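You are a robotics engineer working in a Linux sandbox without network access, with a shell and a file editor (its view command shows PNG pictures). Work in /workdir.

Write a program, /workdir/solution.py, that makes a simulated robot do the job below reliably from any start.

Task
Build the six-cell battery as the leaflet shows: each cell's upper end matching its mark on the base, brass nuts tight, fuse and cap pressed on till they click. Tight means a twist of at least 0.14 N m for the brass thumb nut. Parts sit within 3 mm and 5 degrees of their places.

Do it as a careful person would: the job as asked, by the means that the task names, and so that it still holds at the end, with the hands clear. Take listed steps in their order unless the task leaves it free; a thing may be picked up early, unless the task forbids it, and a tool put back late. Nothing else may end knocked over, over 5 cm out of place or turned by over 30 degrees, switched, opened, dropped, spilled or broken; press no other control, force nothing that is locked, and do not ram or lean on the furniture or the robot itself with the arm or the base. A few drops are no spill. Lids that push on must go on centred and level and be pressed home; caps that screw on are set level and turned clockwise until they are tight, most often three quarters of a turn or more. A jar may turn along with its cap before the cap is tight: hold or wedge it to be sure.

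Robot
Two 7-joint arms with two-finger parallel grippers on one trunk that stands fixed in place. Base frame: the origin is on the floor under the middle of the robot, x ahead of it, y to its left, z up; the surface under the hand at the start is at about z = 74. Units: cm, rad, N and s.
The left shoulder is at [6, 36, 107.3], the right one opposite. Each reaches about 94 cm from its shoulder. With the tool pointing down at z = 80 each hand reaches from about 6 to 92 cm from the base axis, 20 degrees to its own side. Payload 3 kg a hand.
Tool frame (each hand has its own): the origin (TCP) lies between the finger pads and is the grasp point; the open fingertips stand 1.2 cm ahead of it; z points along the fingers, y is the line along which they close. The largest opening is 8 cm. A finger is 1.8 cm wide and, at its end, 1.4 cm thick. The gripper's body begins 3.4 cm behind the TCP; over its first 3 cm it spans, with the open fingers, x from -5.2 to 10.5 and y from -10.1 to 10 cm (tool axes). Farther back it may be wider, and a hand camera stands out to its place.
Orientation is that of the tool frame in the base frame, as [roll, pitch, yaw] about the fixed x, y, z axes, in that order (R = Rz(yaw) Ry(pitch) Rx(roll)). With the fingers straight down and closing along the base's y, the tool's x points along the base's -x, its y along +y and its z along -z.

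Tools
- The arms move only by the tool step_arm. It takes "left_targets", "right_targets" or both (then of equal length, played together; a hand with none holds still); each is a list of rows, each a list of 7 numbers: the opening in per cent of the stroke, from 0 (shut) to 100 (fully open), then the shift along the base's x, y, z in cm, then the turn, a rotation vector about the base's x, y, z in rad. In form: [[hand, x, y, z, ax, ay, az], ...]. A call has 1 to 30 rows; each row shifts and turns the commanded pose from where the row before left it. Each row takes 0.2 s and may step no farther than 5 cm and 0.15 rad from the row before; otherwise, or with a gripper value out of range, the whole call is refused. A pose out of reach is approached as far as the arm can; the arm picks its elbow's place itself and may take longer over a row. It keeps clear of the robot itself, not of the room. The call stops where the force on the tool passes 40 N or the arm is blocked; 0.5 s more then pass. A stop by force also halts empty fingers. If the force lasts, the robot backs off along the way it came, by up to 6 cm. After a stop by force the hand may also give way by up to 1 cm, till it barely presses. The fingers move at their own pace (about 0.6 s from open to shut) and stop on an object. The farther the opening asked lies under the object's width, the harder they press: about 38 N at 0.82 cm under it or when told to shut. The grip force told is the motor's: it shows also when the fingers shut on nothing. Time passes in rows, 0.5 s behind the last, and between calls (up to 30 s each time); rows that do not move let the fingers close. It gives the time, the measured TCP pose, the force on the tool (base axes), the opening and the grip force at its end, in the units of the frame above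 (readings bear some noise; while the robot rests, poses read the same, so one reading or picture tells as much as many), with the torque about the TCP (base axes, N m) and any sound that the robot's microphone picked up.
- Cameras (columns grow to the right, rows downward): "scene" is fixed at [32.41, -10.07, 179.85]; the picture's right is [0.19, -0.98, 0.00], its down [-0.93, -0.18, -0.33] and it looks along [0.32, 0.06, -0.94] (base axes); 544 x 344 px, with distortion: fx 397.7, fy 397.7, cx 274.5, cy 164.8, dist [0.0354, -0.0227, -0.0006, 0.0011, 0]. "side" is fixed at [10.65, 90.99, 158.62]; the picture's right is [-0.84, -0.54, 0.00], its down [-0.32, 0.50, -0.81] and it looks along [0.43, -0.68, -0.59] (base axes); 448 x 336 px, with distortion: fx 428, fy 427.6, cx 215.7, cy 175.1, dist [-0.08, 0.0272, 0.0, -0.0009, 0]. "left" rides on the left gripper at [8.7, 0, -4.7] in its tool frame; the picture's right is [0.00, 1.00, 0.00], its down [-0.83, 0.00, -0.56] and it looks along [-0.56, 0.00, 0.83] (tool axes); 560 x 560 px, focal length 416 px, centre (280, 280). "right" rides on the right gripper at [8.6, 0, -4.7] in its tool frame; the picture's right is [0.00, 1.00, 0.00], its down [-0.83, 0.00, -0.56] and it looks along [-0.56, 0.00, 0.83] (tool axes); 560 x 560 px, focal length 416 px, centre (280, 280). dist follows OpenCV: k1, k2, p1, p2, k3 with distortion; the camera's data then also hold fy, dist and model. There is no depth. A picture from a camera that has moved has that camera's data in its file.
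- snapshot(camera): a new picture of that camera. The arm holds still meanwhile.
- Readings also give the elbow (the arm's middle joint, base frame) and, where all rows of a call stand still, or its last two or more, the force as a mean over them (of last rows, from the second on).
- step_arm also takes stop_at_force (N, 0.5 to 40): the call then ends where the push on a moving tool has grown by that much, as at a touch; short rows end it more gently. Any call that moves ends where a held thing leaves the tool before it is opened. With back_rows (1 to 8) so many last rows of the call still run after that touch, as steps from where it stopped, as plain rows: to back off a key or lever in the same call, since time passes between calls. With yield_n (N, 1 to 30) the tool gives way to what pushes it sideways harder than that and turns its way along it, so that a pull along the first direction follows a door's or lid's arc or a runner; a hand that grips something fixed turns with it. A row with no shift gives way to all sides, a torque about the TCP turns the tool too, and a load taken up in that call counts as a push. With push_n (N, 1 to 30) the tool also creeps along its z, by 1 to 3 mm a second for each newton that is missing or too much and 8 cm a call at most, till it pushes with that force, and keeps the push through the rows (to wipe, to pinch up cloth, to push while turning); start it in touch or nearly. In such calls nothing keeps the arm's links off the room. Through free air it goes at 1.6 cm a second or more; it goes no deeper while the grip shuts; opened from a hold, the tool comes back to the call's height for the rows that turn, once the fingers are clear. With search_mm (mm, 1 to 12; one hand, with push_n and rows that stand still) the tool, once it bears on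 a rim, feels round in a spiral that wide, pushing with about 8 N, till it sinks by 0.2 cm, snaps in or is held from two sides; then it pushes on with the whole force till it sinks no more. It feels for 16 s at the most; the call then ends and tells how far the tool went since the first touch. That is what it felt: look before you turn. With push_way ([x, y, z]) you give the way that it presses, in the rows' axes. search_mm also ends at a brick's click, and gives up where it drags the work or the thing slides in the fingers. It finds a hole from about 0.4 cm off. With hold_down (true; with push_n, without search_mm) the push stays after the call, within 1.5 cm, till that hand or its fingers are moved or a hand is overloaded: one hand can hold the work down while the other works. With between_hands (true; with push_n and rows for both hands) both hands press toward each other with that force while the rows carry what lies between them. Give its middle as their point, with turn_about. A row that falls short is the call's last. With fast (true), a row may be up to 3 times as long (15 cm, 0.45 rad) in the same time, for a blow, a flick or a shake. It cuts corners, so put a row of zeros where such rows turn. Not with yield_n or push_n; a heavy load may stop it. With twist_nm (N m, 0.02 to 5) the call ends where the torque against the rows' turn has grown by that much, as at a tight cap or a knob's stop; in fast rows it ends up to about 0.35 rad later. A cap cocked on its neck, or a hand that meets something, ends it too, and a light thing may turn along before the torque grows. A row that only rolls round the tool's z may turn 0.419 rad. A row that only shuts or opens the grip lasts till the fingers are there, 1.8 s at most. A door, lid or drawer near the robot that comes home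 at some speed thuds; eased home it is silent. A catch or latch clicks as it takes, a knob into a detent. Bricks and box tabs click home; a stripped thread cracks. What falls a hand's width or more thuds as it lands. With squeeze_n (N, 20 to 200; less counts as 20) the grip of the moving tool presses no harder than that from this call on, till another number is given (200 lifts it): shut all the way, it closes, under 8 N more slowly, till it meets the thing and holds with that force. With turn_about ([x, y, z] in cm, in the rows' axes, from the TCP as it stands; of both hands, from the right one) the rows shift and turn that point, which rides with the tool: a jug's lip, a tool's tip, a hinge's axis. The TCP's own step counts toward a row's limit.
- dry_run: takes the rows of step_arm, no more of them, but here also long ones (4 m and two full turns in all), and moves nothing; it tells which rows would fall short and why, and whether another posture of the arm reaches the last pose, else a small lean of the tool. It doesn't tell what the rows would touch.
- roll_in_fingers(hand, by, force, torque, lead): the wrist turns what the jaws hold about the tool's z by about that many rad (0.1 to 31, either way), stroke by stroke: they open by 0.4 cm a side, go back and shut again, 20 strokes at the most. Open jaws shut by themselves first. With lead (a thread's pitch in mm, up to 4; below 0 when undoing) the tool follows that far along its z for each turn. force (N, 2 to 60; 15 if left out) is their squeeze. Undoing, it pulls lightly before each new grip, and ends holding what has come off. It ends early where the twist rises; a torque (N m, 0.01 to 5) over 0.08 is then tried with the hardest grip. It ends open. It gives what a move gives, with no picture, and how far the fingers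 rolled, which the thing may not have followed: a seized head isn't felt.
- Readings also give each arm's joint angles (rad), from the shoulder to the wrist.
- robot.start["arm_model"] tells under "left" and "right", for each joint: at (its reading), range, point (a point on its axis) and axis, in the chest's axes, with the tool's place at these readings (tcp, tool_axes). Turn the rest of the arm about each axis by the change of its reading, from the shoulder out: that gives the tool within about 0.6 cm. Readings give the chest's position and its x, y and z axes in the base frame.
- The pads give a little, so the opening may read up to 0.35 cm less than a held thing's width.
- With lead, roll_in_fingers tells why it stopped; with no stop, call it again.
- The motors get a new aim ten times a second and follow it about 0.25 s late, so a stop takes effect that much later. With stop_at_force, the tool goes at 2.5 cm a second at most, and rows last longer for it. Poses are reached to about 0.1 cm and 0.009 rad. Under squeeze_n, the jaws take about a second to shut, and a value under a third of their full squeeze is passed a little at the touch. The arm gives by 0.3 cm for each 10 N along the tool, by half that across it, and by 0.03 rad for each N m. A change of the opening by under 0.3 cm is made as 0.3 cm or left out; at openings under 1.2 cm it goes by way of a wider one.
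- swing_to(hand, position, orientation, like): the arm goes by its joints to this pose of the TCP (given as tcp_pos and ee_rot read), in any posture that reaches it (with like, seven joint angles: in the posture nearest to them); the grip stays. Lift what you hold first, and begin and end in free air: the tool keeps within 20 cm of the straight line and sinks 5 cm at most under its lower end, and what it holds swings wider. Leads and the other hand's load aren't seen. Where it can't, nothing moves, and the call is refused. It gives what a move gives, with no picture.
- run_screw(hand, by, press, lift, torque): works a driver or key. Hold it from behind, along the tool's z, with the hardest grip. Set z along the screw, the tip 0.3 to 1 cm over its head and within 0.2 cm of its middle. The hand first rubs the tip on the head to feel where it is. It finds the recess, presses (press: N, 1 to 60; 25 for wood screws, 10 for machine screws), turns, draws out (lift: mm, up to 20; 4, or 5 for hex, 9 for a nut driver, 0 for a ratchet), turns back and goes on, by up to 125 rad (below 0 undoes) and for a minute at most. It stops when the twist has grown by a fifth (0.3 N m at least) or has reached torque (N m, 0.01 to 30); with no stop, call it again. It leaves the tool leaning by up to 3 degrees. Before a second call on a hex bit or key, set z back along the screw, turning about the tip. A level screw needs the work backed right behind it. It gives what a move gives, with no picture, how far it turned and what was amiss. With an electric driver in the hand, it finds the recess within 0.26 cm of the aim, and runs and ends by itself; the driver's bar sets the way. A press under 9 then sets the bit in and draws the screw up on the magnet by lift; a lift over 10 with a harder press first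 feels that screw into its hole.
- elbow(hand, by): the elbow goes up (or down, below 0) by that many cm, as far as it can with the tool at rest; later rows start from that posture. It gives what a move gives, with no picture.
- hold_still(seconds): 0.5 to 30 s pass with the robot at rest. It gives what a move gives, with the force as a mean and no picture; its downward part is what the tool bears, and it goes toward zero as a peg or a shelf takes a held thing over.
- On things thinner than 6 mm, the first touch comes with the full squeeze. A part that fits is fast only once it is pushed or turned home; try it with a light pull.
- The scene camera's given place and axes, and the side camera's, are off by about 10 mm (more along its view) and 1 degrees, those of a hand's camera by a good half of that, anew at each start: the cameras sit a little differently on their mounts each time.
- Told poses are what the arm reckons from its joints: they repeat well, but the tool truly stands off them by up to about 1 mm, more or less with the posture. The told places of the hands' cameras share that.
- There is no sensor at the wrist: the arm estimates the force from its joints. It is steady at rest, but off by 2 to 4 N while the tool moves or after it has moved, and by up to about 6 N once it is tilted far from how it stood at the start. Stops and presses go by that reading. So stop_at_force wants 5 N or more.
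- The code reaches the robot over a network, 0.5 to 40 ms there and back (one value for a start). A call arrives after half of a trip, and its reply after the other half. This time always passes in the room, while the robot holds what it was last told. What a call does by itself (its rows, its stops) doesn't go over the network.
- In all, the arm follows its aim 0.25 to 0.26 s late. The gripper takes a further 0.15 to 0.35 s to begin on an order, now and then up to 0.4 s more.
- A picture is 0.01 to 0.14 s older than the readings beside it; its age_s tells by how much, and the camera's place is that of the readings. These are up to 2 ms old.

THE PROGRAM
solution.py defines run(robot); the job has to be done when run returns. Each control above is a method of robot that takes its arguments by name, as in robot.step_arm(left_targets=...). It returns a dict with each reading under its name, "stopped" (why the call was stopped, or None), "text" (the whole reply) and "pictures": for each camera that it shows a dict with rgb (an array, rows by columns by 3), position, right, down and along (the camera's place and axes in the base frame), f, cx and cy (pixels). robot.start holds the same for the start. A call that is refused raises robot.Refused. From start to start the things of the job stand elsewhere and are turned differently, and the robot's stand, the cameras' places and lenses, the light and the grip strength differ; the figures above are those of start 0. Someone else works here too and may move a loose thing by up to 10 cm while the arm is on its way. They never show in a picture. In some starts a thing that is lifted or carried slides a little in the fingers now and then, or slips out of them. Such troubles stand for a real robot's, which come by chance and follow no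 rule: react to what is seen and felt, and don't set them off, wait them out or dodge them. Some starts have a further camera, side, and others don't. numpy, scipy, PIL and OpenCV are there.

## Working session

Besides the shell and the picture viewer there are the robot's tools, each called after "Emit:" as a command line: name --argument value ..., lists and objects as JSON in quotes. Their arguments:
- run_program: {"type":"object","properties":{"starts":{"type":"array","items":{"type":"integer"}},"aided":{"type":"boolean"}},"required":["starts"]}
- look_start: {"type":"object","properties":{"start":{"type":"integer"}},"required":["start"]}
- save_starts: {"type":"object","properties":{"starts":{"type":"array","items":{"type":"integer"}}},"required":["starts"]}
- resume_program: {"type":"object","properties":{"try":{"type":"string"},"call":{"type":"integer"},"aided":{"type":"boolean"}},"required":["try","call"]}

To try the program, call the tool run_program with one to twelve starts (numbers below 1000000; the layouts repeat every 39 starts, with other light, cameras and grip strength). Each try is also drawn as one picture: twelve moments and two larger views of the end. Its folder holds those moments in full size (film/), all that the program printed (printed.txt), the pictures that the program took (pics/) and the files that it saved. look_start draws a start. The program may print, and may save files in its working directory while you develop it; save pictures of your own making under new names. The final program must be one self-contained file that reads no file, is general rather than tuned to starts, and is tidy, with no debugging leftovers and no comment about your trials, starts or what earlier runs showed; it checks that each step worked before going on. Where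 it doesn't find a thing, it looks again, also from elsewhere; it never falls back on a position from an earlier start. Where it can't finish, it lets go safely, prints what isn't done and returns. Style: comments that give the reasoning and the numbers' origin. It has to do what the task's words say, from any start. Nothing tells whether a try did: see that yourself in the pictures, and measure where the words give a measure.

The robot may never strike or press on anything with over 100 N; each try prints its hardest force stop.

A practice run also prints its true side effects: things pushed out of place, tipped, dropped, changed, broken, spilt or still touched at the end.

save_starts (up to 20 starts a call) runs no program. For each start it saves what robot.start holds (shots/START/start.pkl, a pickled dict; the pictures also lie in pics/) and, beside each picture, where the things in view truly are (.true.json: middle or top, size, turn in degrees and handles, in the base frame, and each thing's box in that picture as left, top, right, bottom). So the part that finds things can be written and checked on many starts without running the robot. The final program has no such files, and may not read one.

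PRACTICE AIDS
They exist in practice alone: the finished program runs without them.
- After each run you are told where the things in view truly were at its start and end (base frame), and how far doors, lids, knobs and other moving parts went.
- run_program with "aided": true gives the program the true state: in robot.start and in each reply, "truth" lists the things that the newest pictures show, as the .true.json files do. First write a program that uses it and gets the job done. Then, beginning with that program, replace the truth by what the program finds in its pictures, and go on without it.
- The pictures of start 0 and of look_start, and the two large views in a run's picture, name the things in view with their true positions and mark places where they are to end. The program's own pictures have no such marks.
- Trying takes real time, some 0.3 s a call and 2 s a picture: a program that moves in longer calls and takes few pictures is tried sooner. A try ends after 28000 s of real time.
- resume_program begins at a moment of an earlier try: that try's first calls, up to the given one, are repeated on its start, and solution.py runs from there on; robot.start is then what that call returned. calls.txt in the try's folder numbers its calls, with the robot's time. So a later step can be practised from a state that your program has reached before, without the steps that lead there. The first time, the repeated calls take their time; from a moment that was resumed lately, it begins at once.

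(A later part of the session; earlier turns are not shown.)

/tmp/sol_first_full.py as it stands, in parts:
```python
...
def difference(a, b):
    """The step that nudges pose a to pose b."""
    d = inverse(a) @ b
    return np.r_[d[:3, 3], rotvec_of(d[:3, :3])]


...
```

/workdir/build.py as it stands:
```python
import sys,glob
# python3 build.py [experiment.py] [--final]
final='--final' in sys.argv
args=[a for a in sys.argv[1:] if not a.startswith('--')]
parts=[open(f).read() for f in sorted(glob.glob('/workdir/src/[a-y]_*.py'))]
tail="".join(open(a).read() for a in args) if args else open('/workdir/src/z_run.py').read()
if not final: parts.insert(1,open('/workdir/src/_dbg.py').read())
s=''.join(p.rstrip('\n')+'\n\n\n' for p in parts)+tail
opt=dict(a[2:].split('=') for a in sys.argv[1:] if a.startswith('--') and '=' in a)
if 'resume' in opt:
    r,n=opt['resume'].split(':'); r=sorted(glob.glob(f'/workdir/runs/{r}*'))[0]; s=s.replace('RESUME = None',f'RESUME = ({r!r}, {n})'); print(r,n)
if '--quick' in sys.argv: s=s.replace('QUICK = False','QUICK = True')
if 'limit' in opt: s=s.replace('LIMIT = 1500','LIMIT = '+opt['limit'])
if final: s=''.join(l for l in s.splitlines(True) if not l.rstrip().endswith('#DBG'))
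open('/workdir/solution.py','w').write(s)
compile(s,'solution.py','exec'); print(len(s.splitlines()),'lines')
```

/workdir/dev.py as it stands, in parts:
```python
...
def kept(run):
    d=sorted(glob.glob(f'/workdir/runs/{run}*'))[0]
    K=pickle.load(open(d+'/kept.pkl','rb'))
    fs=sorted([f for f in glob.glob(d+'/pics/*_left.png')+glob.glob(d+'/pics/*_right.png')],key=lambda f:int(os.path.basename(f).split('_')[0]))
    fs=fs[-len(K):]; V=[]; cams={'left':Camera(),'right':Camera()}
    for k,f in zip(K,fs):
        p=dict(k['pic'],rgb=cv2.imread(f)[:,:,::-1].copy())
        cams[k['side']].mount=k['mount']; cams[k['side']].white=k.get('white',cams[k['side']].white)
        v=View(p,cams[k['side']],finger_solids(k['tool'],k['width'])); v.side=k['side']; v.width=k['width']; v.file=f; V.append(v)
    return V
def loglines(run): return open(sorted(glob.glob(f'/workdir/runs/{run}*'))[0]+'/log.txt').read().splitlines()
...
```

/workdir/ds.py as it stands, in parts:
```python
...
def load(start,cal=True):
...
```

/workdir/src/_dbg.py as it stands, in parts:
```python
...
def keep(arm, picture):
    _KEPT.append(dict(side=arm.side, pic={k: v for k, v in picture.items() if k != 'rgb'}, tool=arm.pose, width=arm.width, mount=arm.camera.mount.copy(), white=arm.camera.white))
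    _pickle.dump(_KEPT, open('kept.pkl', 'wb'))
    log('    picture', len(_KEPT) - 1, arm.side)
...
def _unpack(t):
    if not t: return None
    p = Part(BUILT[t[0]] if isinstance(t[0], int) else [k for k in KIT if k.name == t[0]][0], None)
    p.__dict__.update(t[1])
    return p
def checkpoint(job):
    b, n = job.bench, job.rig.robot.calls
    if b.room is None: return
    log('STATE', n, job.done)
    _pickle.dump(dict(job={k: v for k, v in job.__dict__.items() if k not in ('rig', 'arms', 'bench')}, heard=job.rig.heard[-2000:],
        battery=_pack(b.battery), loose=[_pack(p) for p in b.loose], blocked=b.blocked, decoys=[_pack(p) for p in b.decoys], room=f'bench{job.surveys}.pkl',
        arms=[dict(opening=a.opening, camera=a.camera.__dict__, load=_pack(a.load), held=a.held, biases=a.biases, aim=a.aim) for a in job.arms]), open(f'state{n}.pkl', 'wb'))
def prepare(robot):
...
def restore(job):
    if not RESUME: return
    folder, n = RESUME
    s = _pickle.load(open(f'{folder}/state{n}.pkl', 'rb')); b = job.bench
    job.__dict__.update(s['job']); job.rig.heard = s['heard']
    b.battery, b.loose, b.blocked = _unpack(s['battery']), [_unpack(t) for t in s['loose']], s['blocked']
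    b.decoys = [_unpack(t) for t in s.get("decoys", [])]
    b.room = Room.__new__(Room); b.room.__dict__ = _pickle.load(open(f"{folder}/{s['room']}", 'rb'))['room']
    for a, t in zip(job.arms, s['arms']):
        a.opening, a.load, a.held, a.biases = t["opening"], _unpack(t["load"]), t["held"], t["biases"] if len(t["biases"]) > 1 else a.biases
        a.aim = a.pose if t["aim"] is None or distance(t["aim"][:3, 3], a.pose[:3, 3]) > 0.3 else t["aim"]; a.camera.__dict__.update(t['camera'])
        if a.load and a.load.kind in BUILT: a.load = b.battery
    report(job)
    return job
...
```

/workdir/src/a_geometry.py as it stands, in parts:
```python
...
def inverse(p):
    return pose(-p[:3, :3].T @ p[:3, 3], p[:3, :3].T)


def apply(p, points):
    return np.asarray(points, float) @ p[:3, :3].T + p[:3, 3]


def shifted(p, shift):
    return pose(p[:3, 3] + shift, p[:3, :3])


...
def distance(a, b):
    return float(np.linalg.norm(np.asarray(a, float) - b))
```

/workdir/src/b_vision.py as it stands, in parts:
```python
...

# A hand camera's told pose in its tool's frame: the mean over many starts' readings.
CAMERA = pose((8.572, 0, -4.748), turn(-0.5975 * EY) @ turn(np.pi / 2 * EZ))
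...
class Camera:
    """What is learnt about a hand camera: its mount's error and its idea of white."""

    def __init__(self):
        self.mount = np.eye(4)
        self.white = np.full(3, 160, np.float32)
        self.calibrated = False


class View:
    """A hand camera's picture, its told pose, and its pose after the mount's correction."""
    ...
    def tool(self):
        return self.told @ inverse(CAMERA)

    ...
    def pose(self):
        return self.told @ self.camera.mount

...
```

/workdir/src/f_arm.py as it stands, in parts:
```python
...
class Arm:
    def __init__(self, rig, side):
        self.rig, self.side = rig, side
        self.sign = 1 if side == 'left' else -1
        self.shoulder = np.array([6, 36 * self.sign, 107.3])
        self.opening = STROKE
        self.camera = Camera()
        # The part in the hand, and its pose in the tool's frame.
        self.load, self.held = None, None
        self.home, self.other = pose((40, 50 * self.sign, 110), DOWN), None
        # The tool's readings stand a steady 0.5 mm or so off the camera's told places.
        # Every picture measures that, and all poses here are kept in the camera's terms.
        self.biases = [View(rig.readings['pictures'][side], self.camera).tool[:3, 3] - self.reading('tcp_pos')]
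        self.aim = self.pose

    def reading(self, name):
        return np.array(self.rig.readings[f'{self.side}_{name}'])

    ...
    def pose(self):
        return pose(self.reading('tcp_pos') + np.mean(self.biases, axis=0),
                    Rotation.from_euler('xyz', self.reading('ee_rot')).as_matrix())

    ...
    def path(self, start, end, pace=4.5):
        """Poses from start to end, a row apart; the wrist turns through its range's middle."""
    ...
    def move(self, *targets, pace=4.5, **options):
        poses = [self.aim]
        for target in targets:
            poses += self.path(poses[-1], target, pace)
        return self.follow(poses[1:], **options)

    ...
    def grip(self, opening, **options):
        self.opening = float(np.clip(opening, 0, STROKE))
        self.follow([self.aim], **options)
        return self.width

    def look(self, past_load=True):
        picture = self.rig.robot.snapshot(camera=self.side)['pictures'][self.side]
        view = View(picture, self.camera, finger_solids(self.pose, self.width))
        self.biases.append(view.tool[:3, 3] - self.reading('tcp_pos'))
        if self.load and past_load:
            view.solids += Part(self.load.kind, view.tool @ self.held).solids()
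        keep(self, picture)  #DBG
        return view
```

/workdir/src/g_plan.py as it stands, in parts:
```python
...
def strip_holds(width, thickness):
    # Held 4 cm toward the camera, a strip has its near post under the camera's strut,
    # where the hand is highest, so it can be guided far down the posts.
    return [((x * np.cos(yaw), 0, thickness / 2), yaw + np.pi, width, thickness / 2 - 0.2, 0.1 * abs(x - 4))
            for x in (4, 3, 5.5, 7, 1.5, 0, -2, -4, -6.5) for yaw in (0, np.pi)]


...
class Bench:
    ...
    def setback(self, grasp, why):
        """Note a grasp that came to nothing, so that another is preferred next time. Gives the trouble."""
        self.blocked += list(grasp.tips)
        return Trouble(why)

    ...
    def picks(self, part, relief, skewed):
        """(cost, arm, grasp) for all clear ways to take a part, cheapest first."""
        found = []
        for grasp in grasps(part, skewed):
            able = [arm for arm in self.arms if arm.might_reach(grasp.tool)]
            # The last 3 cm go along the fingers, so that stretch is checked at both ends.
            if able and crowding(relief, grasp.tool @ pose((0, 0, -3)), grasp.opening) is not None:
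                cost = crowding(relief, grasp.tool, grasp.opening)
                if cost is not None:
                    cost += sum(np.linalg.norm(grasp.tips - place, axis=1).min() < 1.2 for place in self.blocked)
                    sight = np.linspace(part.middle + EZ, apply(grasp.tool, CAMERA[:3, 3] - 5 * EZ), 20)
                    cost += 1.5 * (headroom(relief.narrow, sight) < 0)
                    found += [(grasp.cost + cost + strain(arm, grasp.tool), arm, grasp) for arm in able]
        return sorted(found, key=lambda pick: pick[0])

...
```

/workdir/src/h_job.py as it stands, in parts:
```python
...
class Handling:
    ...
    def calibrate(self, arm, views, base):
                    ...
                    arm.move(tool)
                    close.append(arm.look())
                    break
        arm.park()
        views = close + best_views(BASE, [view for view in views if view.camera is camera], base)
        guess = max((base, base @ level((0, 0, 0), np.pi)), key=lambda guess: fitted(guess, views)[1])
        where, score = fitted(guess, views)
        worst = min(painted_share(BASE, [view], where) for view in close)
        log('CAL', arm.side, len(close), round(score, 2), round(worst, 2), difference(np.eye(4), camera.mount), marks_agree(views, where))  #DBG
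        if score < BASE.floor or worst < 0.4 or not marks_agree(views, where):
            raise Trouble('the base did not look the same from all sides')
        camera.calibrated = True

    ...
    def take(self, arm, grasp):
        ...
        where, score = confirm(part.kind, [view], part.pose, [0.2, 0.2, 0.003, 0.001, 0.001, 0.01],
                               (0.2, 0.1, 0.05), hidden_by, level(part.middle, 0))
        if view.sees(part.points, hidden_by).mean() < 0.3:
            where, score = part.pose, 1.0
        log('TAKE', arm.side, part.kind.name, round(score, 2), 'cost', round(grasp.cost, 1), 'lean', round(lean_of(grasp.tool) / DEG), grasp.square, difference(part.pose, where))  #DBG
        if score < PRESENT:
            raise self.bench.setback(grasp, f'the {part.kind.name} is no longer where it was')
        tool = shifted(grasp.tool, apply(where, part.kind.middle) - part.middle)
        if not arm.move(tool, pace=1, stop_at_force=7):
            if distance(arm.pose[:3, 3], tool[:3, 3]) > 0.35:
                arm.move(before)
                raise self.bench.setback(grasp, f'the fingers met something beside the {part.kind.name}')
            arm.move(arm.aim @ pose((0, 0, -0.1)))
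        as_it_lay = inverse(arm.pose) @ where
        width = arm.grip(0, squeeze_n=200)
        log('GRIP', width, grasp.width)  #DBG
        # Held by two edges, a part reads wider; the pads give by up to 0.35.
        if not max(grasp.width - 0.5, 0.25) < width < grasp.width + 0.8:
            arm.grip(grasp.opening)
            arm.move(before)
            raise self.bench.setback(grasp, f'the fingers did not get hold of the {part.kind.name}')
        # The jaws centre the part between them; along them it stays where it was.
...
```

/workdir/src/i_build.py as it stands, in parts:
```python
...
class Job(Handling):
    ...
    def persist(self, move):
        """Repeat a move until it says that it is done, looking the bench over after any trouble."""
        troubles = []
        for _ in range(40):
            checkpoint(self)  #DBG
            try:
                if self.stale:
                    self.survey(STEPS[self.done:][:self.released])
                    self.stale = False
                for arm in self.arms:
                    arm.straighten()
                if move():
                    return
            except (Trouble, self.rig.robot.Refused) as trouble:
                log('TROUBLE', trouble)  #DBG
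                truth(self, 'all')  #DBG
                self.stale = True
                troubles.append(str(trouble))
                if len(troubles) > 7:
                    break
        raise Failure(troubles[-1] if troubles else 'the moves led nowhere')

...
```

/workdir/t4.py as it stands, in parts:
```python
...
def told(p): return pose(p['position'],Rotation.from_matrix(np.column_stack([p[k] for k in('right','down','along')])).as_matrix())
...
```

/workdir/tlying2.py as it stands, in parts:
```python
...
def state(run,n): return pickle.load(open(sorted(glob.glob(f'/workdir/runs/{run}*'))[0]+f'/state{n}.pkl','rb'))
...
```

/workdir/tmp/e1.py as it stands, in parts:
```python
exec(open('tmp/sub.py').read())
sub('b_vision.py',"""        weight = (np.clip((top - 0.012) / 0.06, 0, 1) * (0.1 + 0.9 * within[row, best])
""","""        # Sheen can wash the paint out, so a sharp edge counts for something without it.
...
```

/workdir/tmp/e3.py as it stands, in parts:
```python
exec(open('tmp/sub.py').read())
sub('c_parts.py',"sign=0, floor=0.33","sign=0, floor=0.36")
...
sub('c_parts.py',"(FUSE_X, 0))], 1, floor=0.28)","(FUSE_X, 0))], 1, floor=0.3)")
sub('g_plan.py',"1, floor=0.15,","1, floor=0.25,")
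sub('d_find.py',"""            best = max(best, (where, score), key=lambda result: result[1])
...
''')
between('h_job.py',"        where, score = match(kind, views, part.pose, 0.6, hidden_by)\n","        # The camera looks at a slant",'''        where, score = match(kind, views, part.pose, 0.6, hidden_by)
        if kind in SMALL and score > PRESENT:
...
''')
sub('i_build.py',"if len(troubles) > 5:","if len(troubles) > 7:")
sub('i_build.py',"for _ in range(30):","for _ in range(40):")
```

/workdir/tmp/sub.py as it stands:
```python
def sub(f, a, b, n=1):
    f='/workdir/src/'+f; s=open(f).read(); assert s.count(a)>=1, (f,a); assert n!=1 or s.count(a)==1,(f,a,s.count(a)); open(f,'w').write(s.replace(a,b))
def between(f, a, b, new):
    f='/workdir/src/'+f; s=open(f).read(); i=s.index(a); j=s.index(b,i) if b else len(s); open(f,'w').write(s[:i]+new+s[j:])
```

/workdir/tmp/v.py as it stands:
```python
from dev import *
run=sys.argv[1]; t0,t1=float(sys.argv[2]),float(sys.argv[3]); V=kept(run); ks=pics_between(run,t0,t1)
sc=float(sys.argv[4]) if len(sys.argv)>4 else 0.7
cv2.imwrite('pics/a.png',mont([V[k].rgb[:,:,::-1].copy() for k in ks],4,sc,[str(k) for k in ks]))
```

```bash
cd /workdir && cat > tmp/v6.py <<'E'
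from tlying2 import *
for d in sorted(glob.glob('runs/03[4-9]*')):
    run=os.path.basename(d)
    try:
        n=[l.split()[2] for l in loglines(run) if ' STATE ' in l][-1]; s=state(run,n); K0=pickle.load(open(d+'/kept.pkl','rb'))
    except Exception: continue
    for a,side in zip(s['arms'],('left','right')):
        B=np.array(a['biases'])[1:]; K=[k for k in K0 if k['side']==side][:len(B)]
        if len(K)!=len(B) or len(B)<20: continue
        A=np.vstack([np.c_[np.eye(3),k['tool'][:3,:3]@CAMERA[:3,:3]] for k in K]); x=np.linalg.lstsq(A,B.ravel(),rcond=None)[0]
        res=(A@x-B.ravel()).std()
        if np.abs(x[3:]).max()>0.04: print(run,side,x[:3].round(2),x[3:].round(2),round(res,3),'mount',difference(np.eye(4),a['camera']['mount'])[:3].round(2))
        elif abs(a['camera']['mount'][2,3])>0.6: print('   ',run,side,'none; mount',difference(np.eye(4),a['camera']['mount'])[:3].round(2))
E
PYTHONPATH=$PYTHONPATH:/workdir python3 tmp/v6.py; cat > tmp/v7.py <<'E'
from dev import *
for n in range(0,60):
    try: s=pickle.load(open(f'shots/{n}/start.pkl','rb'))
    except Exception: continue
    for side in ('left','right'):
        T=pose(s[side+'_tcp_pos'],Rotation.from_euler('xyz',s[side+'_ee_rot']).as_matrix()); v=View(s['pictures'][side],Camera())
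        d=difference(T@CAMERA,v.told)
        if np.abs(d[:3]).max()>0.15: print(n,side,d.round(3),s['pictures'][side]['f'])
E
PYTHONPATH=$PYTHONPATH:/workdir python3 tmp/v7.py
```

```text
    035_start56 left none; mount [-0.04  0.07 -0.78]
    035_start56 right none; mount [ 0.72 -0.31  0.77]
    035_start57 left none; mount [-0.26 -0.22  0.98]
    035_start58 right none; mount [-0.03 -0.32  0.62]
035_start62 right [ 0.08  0.05 -0.05] [-0.   -0.11 -0.04] 0.015 mount [0.16 0.76 0.  ]
    036_start55 right none; mount [-0.28 -0.63  0.65]
    036_start56 left none; mount [-0.07  0.07 -0.74]
    036_start56 right none; mount [ 0.73 -0.24  0.76]
    036_start57 left none; mount [-0.24 -0.34  1.04]
    036_start58 right none; mount [-0.01 -0.34  0.63]
    036_start63 left none; mount [ 0.11 -0.    1.  ]
    036_start64 left none; mount [-0.12 -0.37  0.86]
    036_start65 right none; mount [ 0.11 -0.39 -1.04]
    036_start67 right none; mount [-0.04 -0.28 -0.96]
    038_start39 right none; mount [-0.7  -0.29  0.75]
    038_start40 left none; mount [0.7  0.29 1.63]
    039_start106 right none; mount [ 0.33 -0.01 -1.07]
    039_start113 left none; mount [ 1.04 -0.1   0.65]
    039_start113 right none; mount [-0.13 -0.14 -0.81]
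    039_start78 left none; mount [ 0.4   0.6  -0.82]
    039_start89 left none; mount [ 0.2   0.26 -1.21]
039_start91 left [-0.06  0.03  0.02] [ 0.   -0.01  0.39] 0.016 mount [-0.06  0.08 -1.87]
039_start95 right [ 0.06 -0.07 -0.  ] [ 0.   -0.09  0.  ] 0.015 mount [-0.23  0.78 -0.11]
```

```bash
cd /workdir && cat > tmp/e.py <<'E'
exec(open('tmp/sub.py').read())
sub('b_vision.py','''# A hand camera's told pose in its tool's frame: the mean over many starts' readings.''','''# A hand camera's usual told pose in its tool's frame, from the readings.''')
sub('b_vision.py','''    """What is learnt about a hand camera: its mount's error and its idea of white."""

    def __init__(self):
        self.mount = np.eye(4)''','''    """What is learnt about a hand camera: its told pose on the tool, the error of that, its idea of white."""

    def __init__(self):
        self.seat, self.mount = CAMERA, np.eye(4)''')
sub('b_vision.py','''        return self.told @ inverse(CAMERA)''','''        return self.told @ inverse(self.camera.seat)''')
between('f_arm.py','''        # The tool's readings stand a steady 0.5 mm''','''    def reading(self''','''        # Normal equations for compare; the small term settles what the poses so far leave open.
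        self.bias, self.equations = np.zeros(3), 0.05 * np.eye(6, 7)
        self.compare(View(rig.readings['pictures'][side], self.camera))
        self.aim = self.pose

    def compare(self, view):
        """Learn from a picture how the camera's told place stands to the tool's reading.

        The reading has a steady bias of 0.5 mm or so, and the camera may be told a few mm off its
        usual seat. Only the latter turns with the tool, so least squares tell them apart."""
        tool = shifted(self.pose, -self.bias)
        slopes = np.c_[np.eye(3), tool[:3, :3]]
        self.equations += slopes.T @ np.c_[slopes, view.told[:3, 3] - apply(tool, CAMERA[:3, 3])]
        self.bias, off = np.linalg.solve(self.equations[:, :6], self.equations[:, 6]).reshape(2, 3)
        self.camera.seat = shifted(CAMERA, off)

''')
sub('f_arm.py','''self.reading('tcp_pos') + np.mean(self.biases, axis=0),''','''self.reading('tcp_pos') + self.bias,''')
sub('f_arm.py','''        self.biases.append(view.tool[:3, 3] - self.reading('tcp_pos'))
''','''        self.compare(view)
''')
sub('_dbg.py','biases=a.biases, ','bias=a.bias, equations=a.equations, ')
sub('_dbg.py','''        a.opening, a.load, a.held, a.biases = t["opening"], _unpack(t["load"]), t["held"], t["biases"] if len(t["biases"]) > 1 else a.biases
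''','''        a.opening, a.load, a.held = t["opening"], _unpack(t["load"]), t["held"]
        a.bias, a.equations = t.get('bias', a.bias), t.get('equations', a.equations)
''')
sub('_dbg.py',"mount=arm.camera.mount.copy(), ","mount=arm.camera.mount.copy(), seat=arm.camera.seat, ")
sub('h_job.py',"""difference(np.eye(4), camera.mount), marks_agree""","""difference(np.eye(4), camera.mount), difference(CAMERA, camera.seat)[:3], marks_agree""")
between('h_job.py','''        if not arm.move(tool, pace=1, stop_at_force=7):
            if distance''','''        as_it_lay''','''        # If a finger lands on something, it may still fit in beside the part with 2 mm to spare.
        for opening in (grasp.opening, grasp.opening - 0.8):
            if opening < arm.opening:
                arm.grip(opening)
            if arm.move(tool, pace=1, stop_at_force=7):
                break
            if distance(arm.pose[:3, 3], tool[:3, 3]) < min(0.35, grasp.bite / 2):
                arm.move(arm.aim @ pose((0, 0, -0.1)))
                break
            arm.move(tool @ pose((0, 0, -3)))
        else:
            raise self.bench.setback(grasp, f'the fingers met something beside the {part.kind.name}')
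''')
sub('g_plan.py','for x in (4, 3, 5.5, 7, 1.5, 0, -2, -4, -6.5) for','for x in (4, 3, 5.5, 7, 8.2, 1.5, 0, -2, -4, -6.5, -8.2) for')
sub('g_plan.py','''                    cost += sum(np.linalg.norm(grasp.tips - place, axis=1).min() < 1.2 for place in self.blocked)''','''                    cost += sum(np.exp(-np.linalg.norm(grasp.tips - place, axis=1).min() / 2) for place in self.blocked)''')
sub('i_build.py','if len(troubles) > 7:','if len(troubles) > 11:')
sub('i_build.py','for _ in range(40):','for _ in range(60):')
E
python3 tmp/e.py; sed -i "s/cams\[k\['side'\]\].mount=k\['mount'\];/cams[k['side']].mount=k['mount']; cams[k['side']].seat=k.get('seat',CAMERA);/" dev.py; grep -n "biases" -r src *.py | grep -v "^solution\|^old" | cut -c1-150; grep -n "def shifted" -A3 src/a_geometry.py; sed -n '/class FakeRobot/,/def room_of/p' tplan.py
```

```text
53:def shifted(p, shift):
54-    return pose(p[:3, 3] + shift, p[:3, :3])
55-
56-
class FakeRobot:
    class Refused(Exception): pass
    def dry_run(self,**k): return {'text':'every row is in reach'}
def fake_arms():
    out=[]
    for side in ('left','right'):
        a=Arm.__new__(Arm); a.side=side; a.sign=1 if side=='left' else -1; a.shoulder=np.array([6,36*a.sign,107.3]); a.opening=8
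        a.aim=a.home=pose((40,50*a.sign,110),DOWN); a.rig=type('R',(),{'robot':FakeRobot()}); a.load=None; out.append(a)
    out[1].other,out[0].other=out
    return out
def room_of(s):
```

```bash
cd /workdir && python3 build.py --quick --limit=4200
```

```text
2283 lines
```

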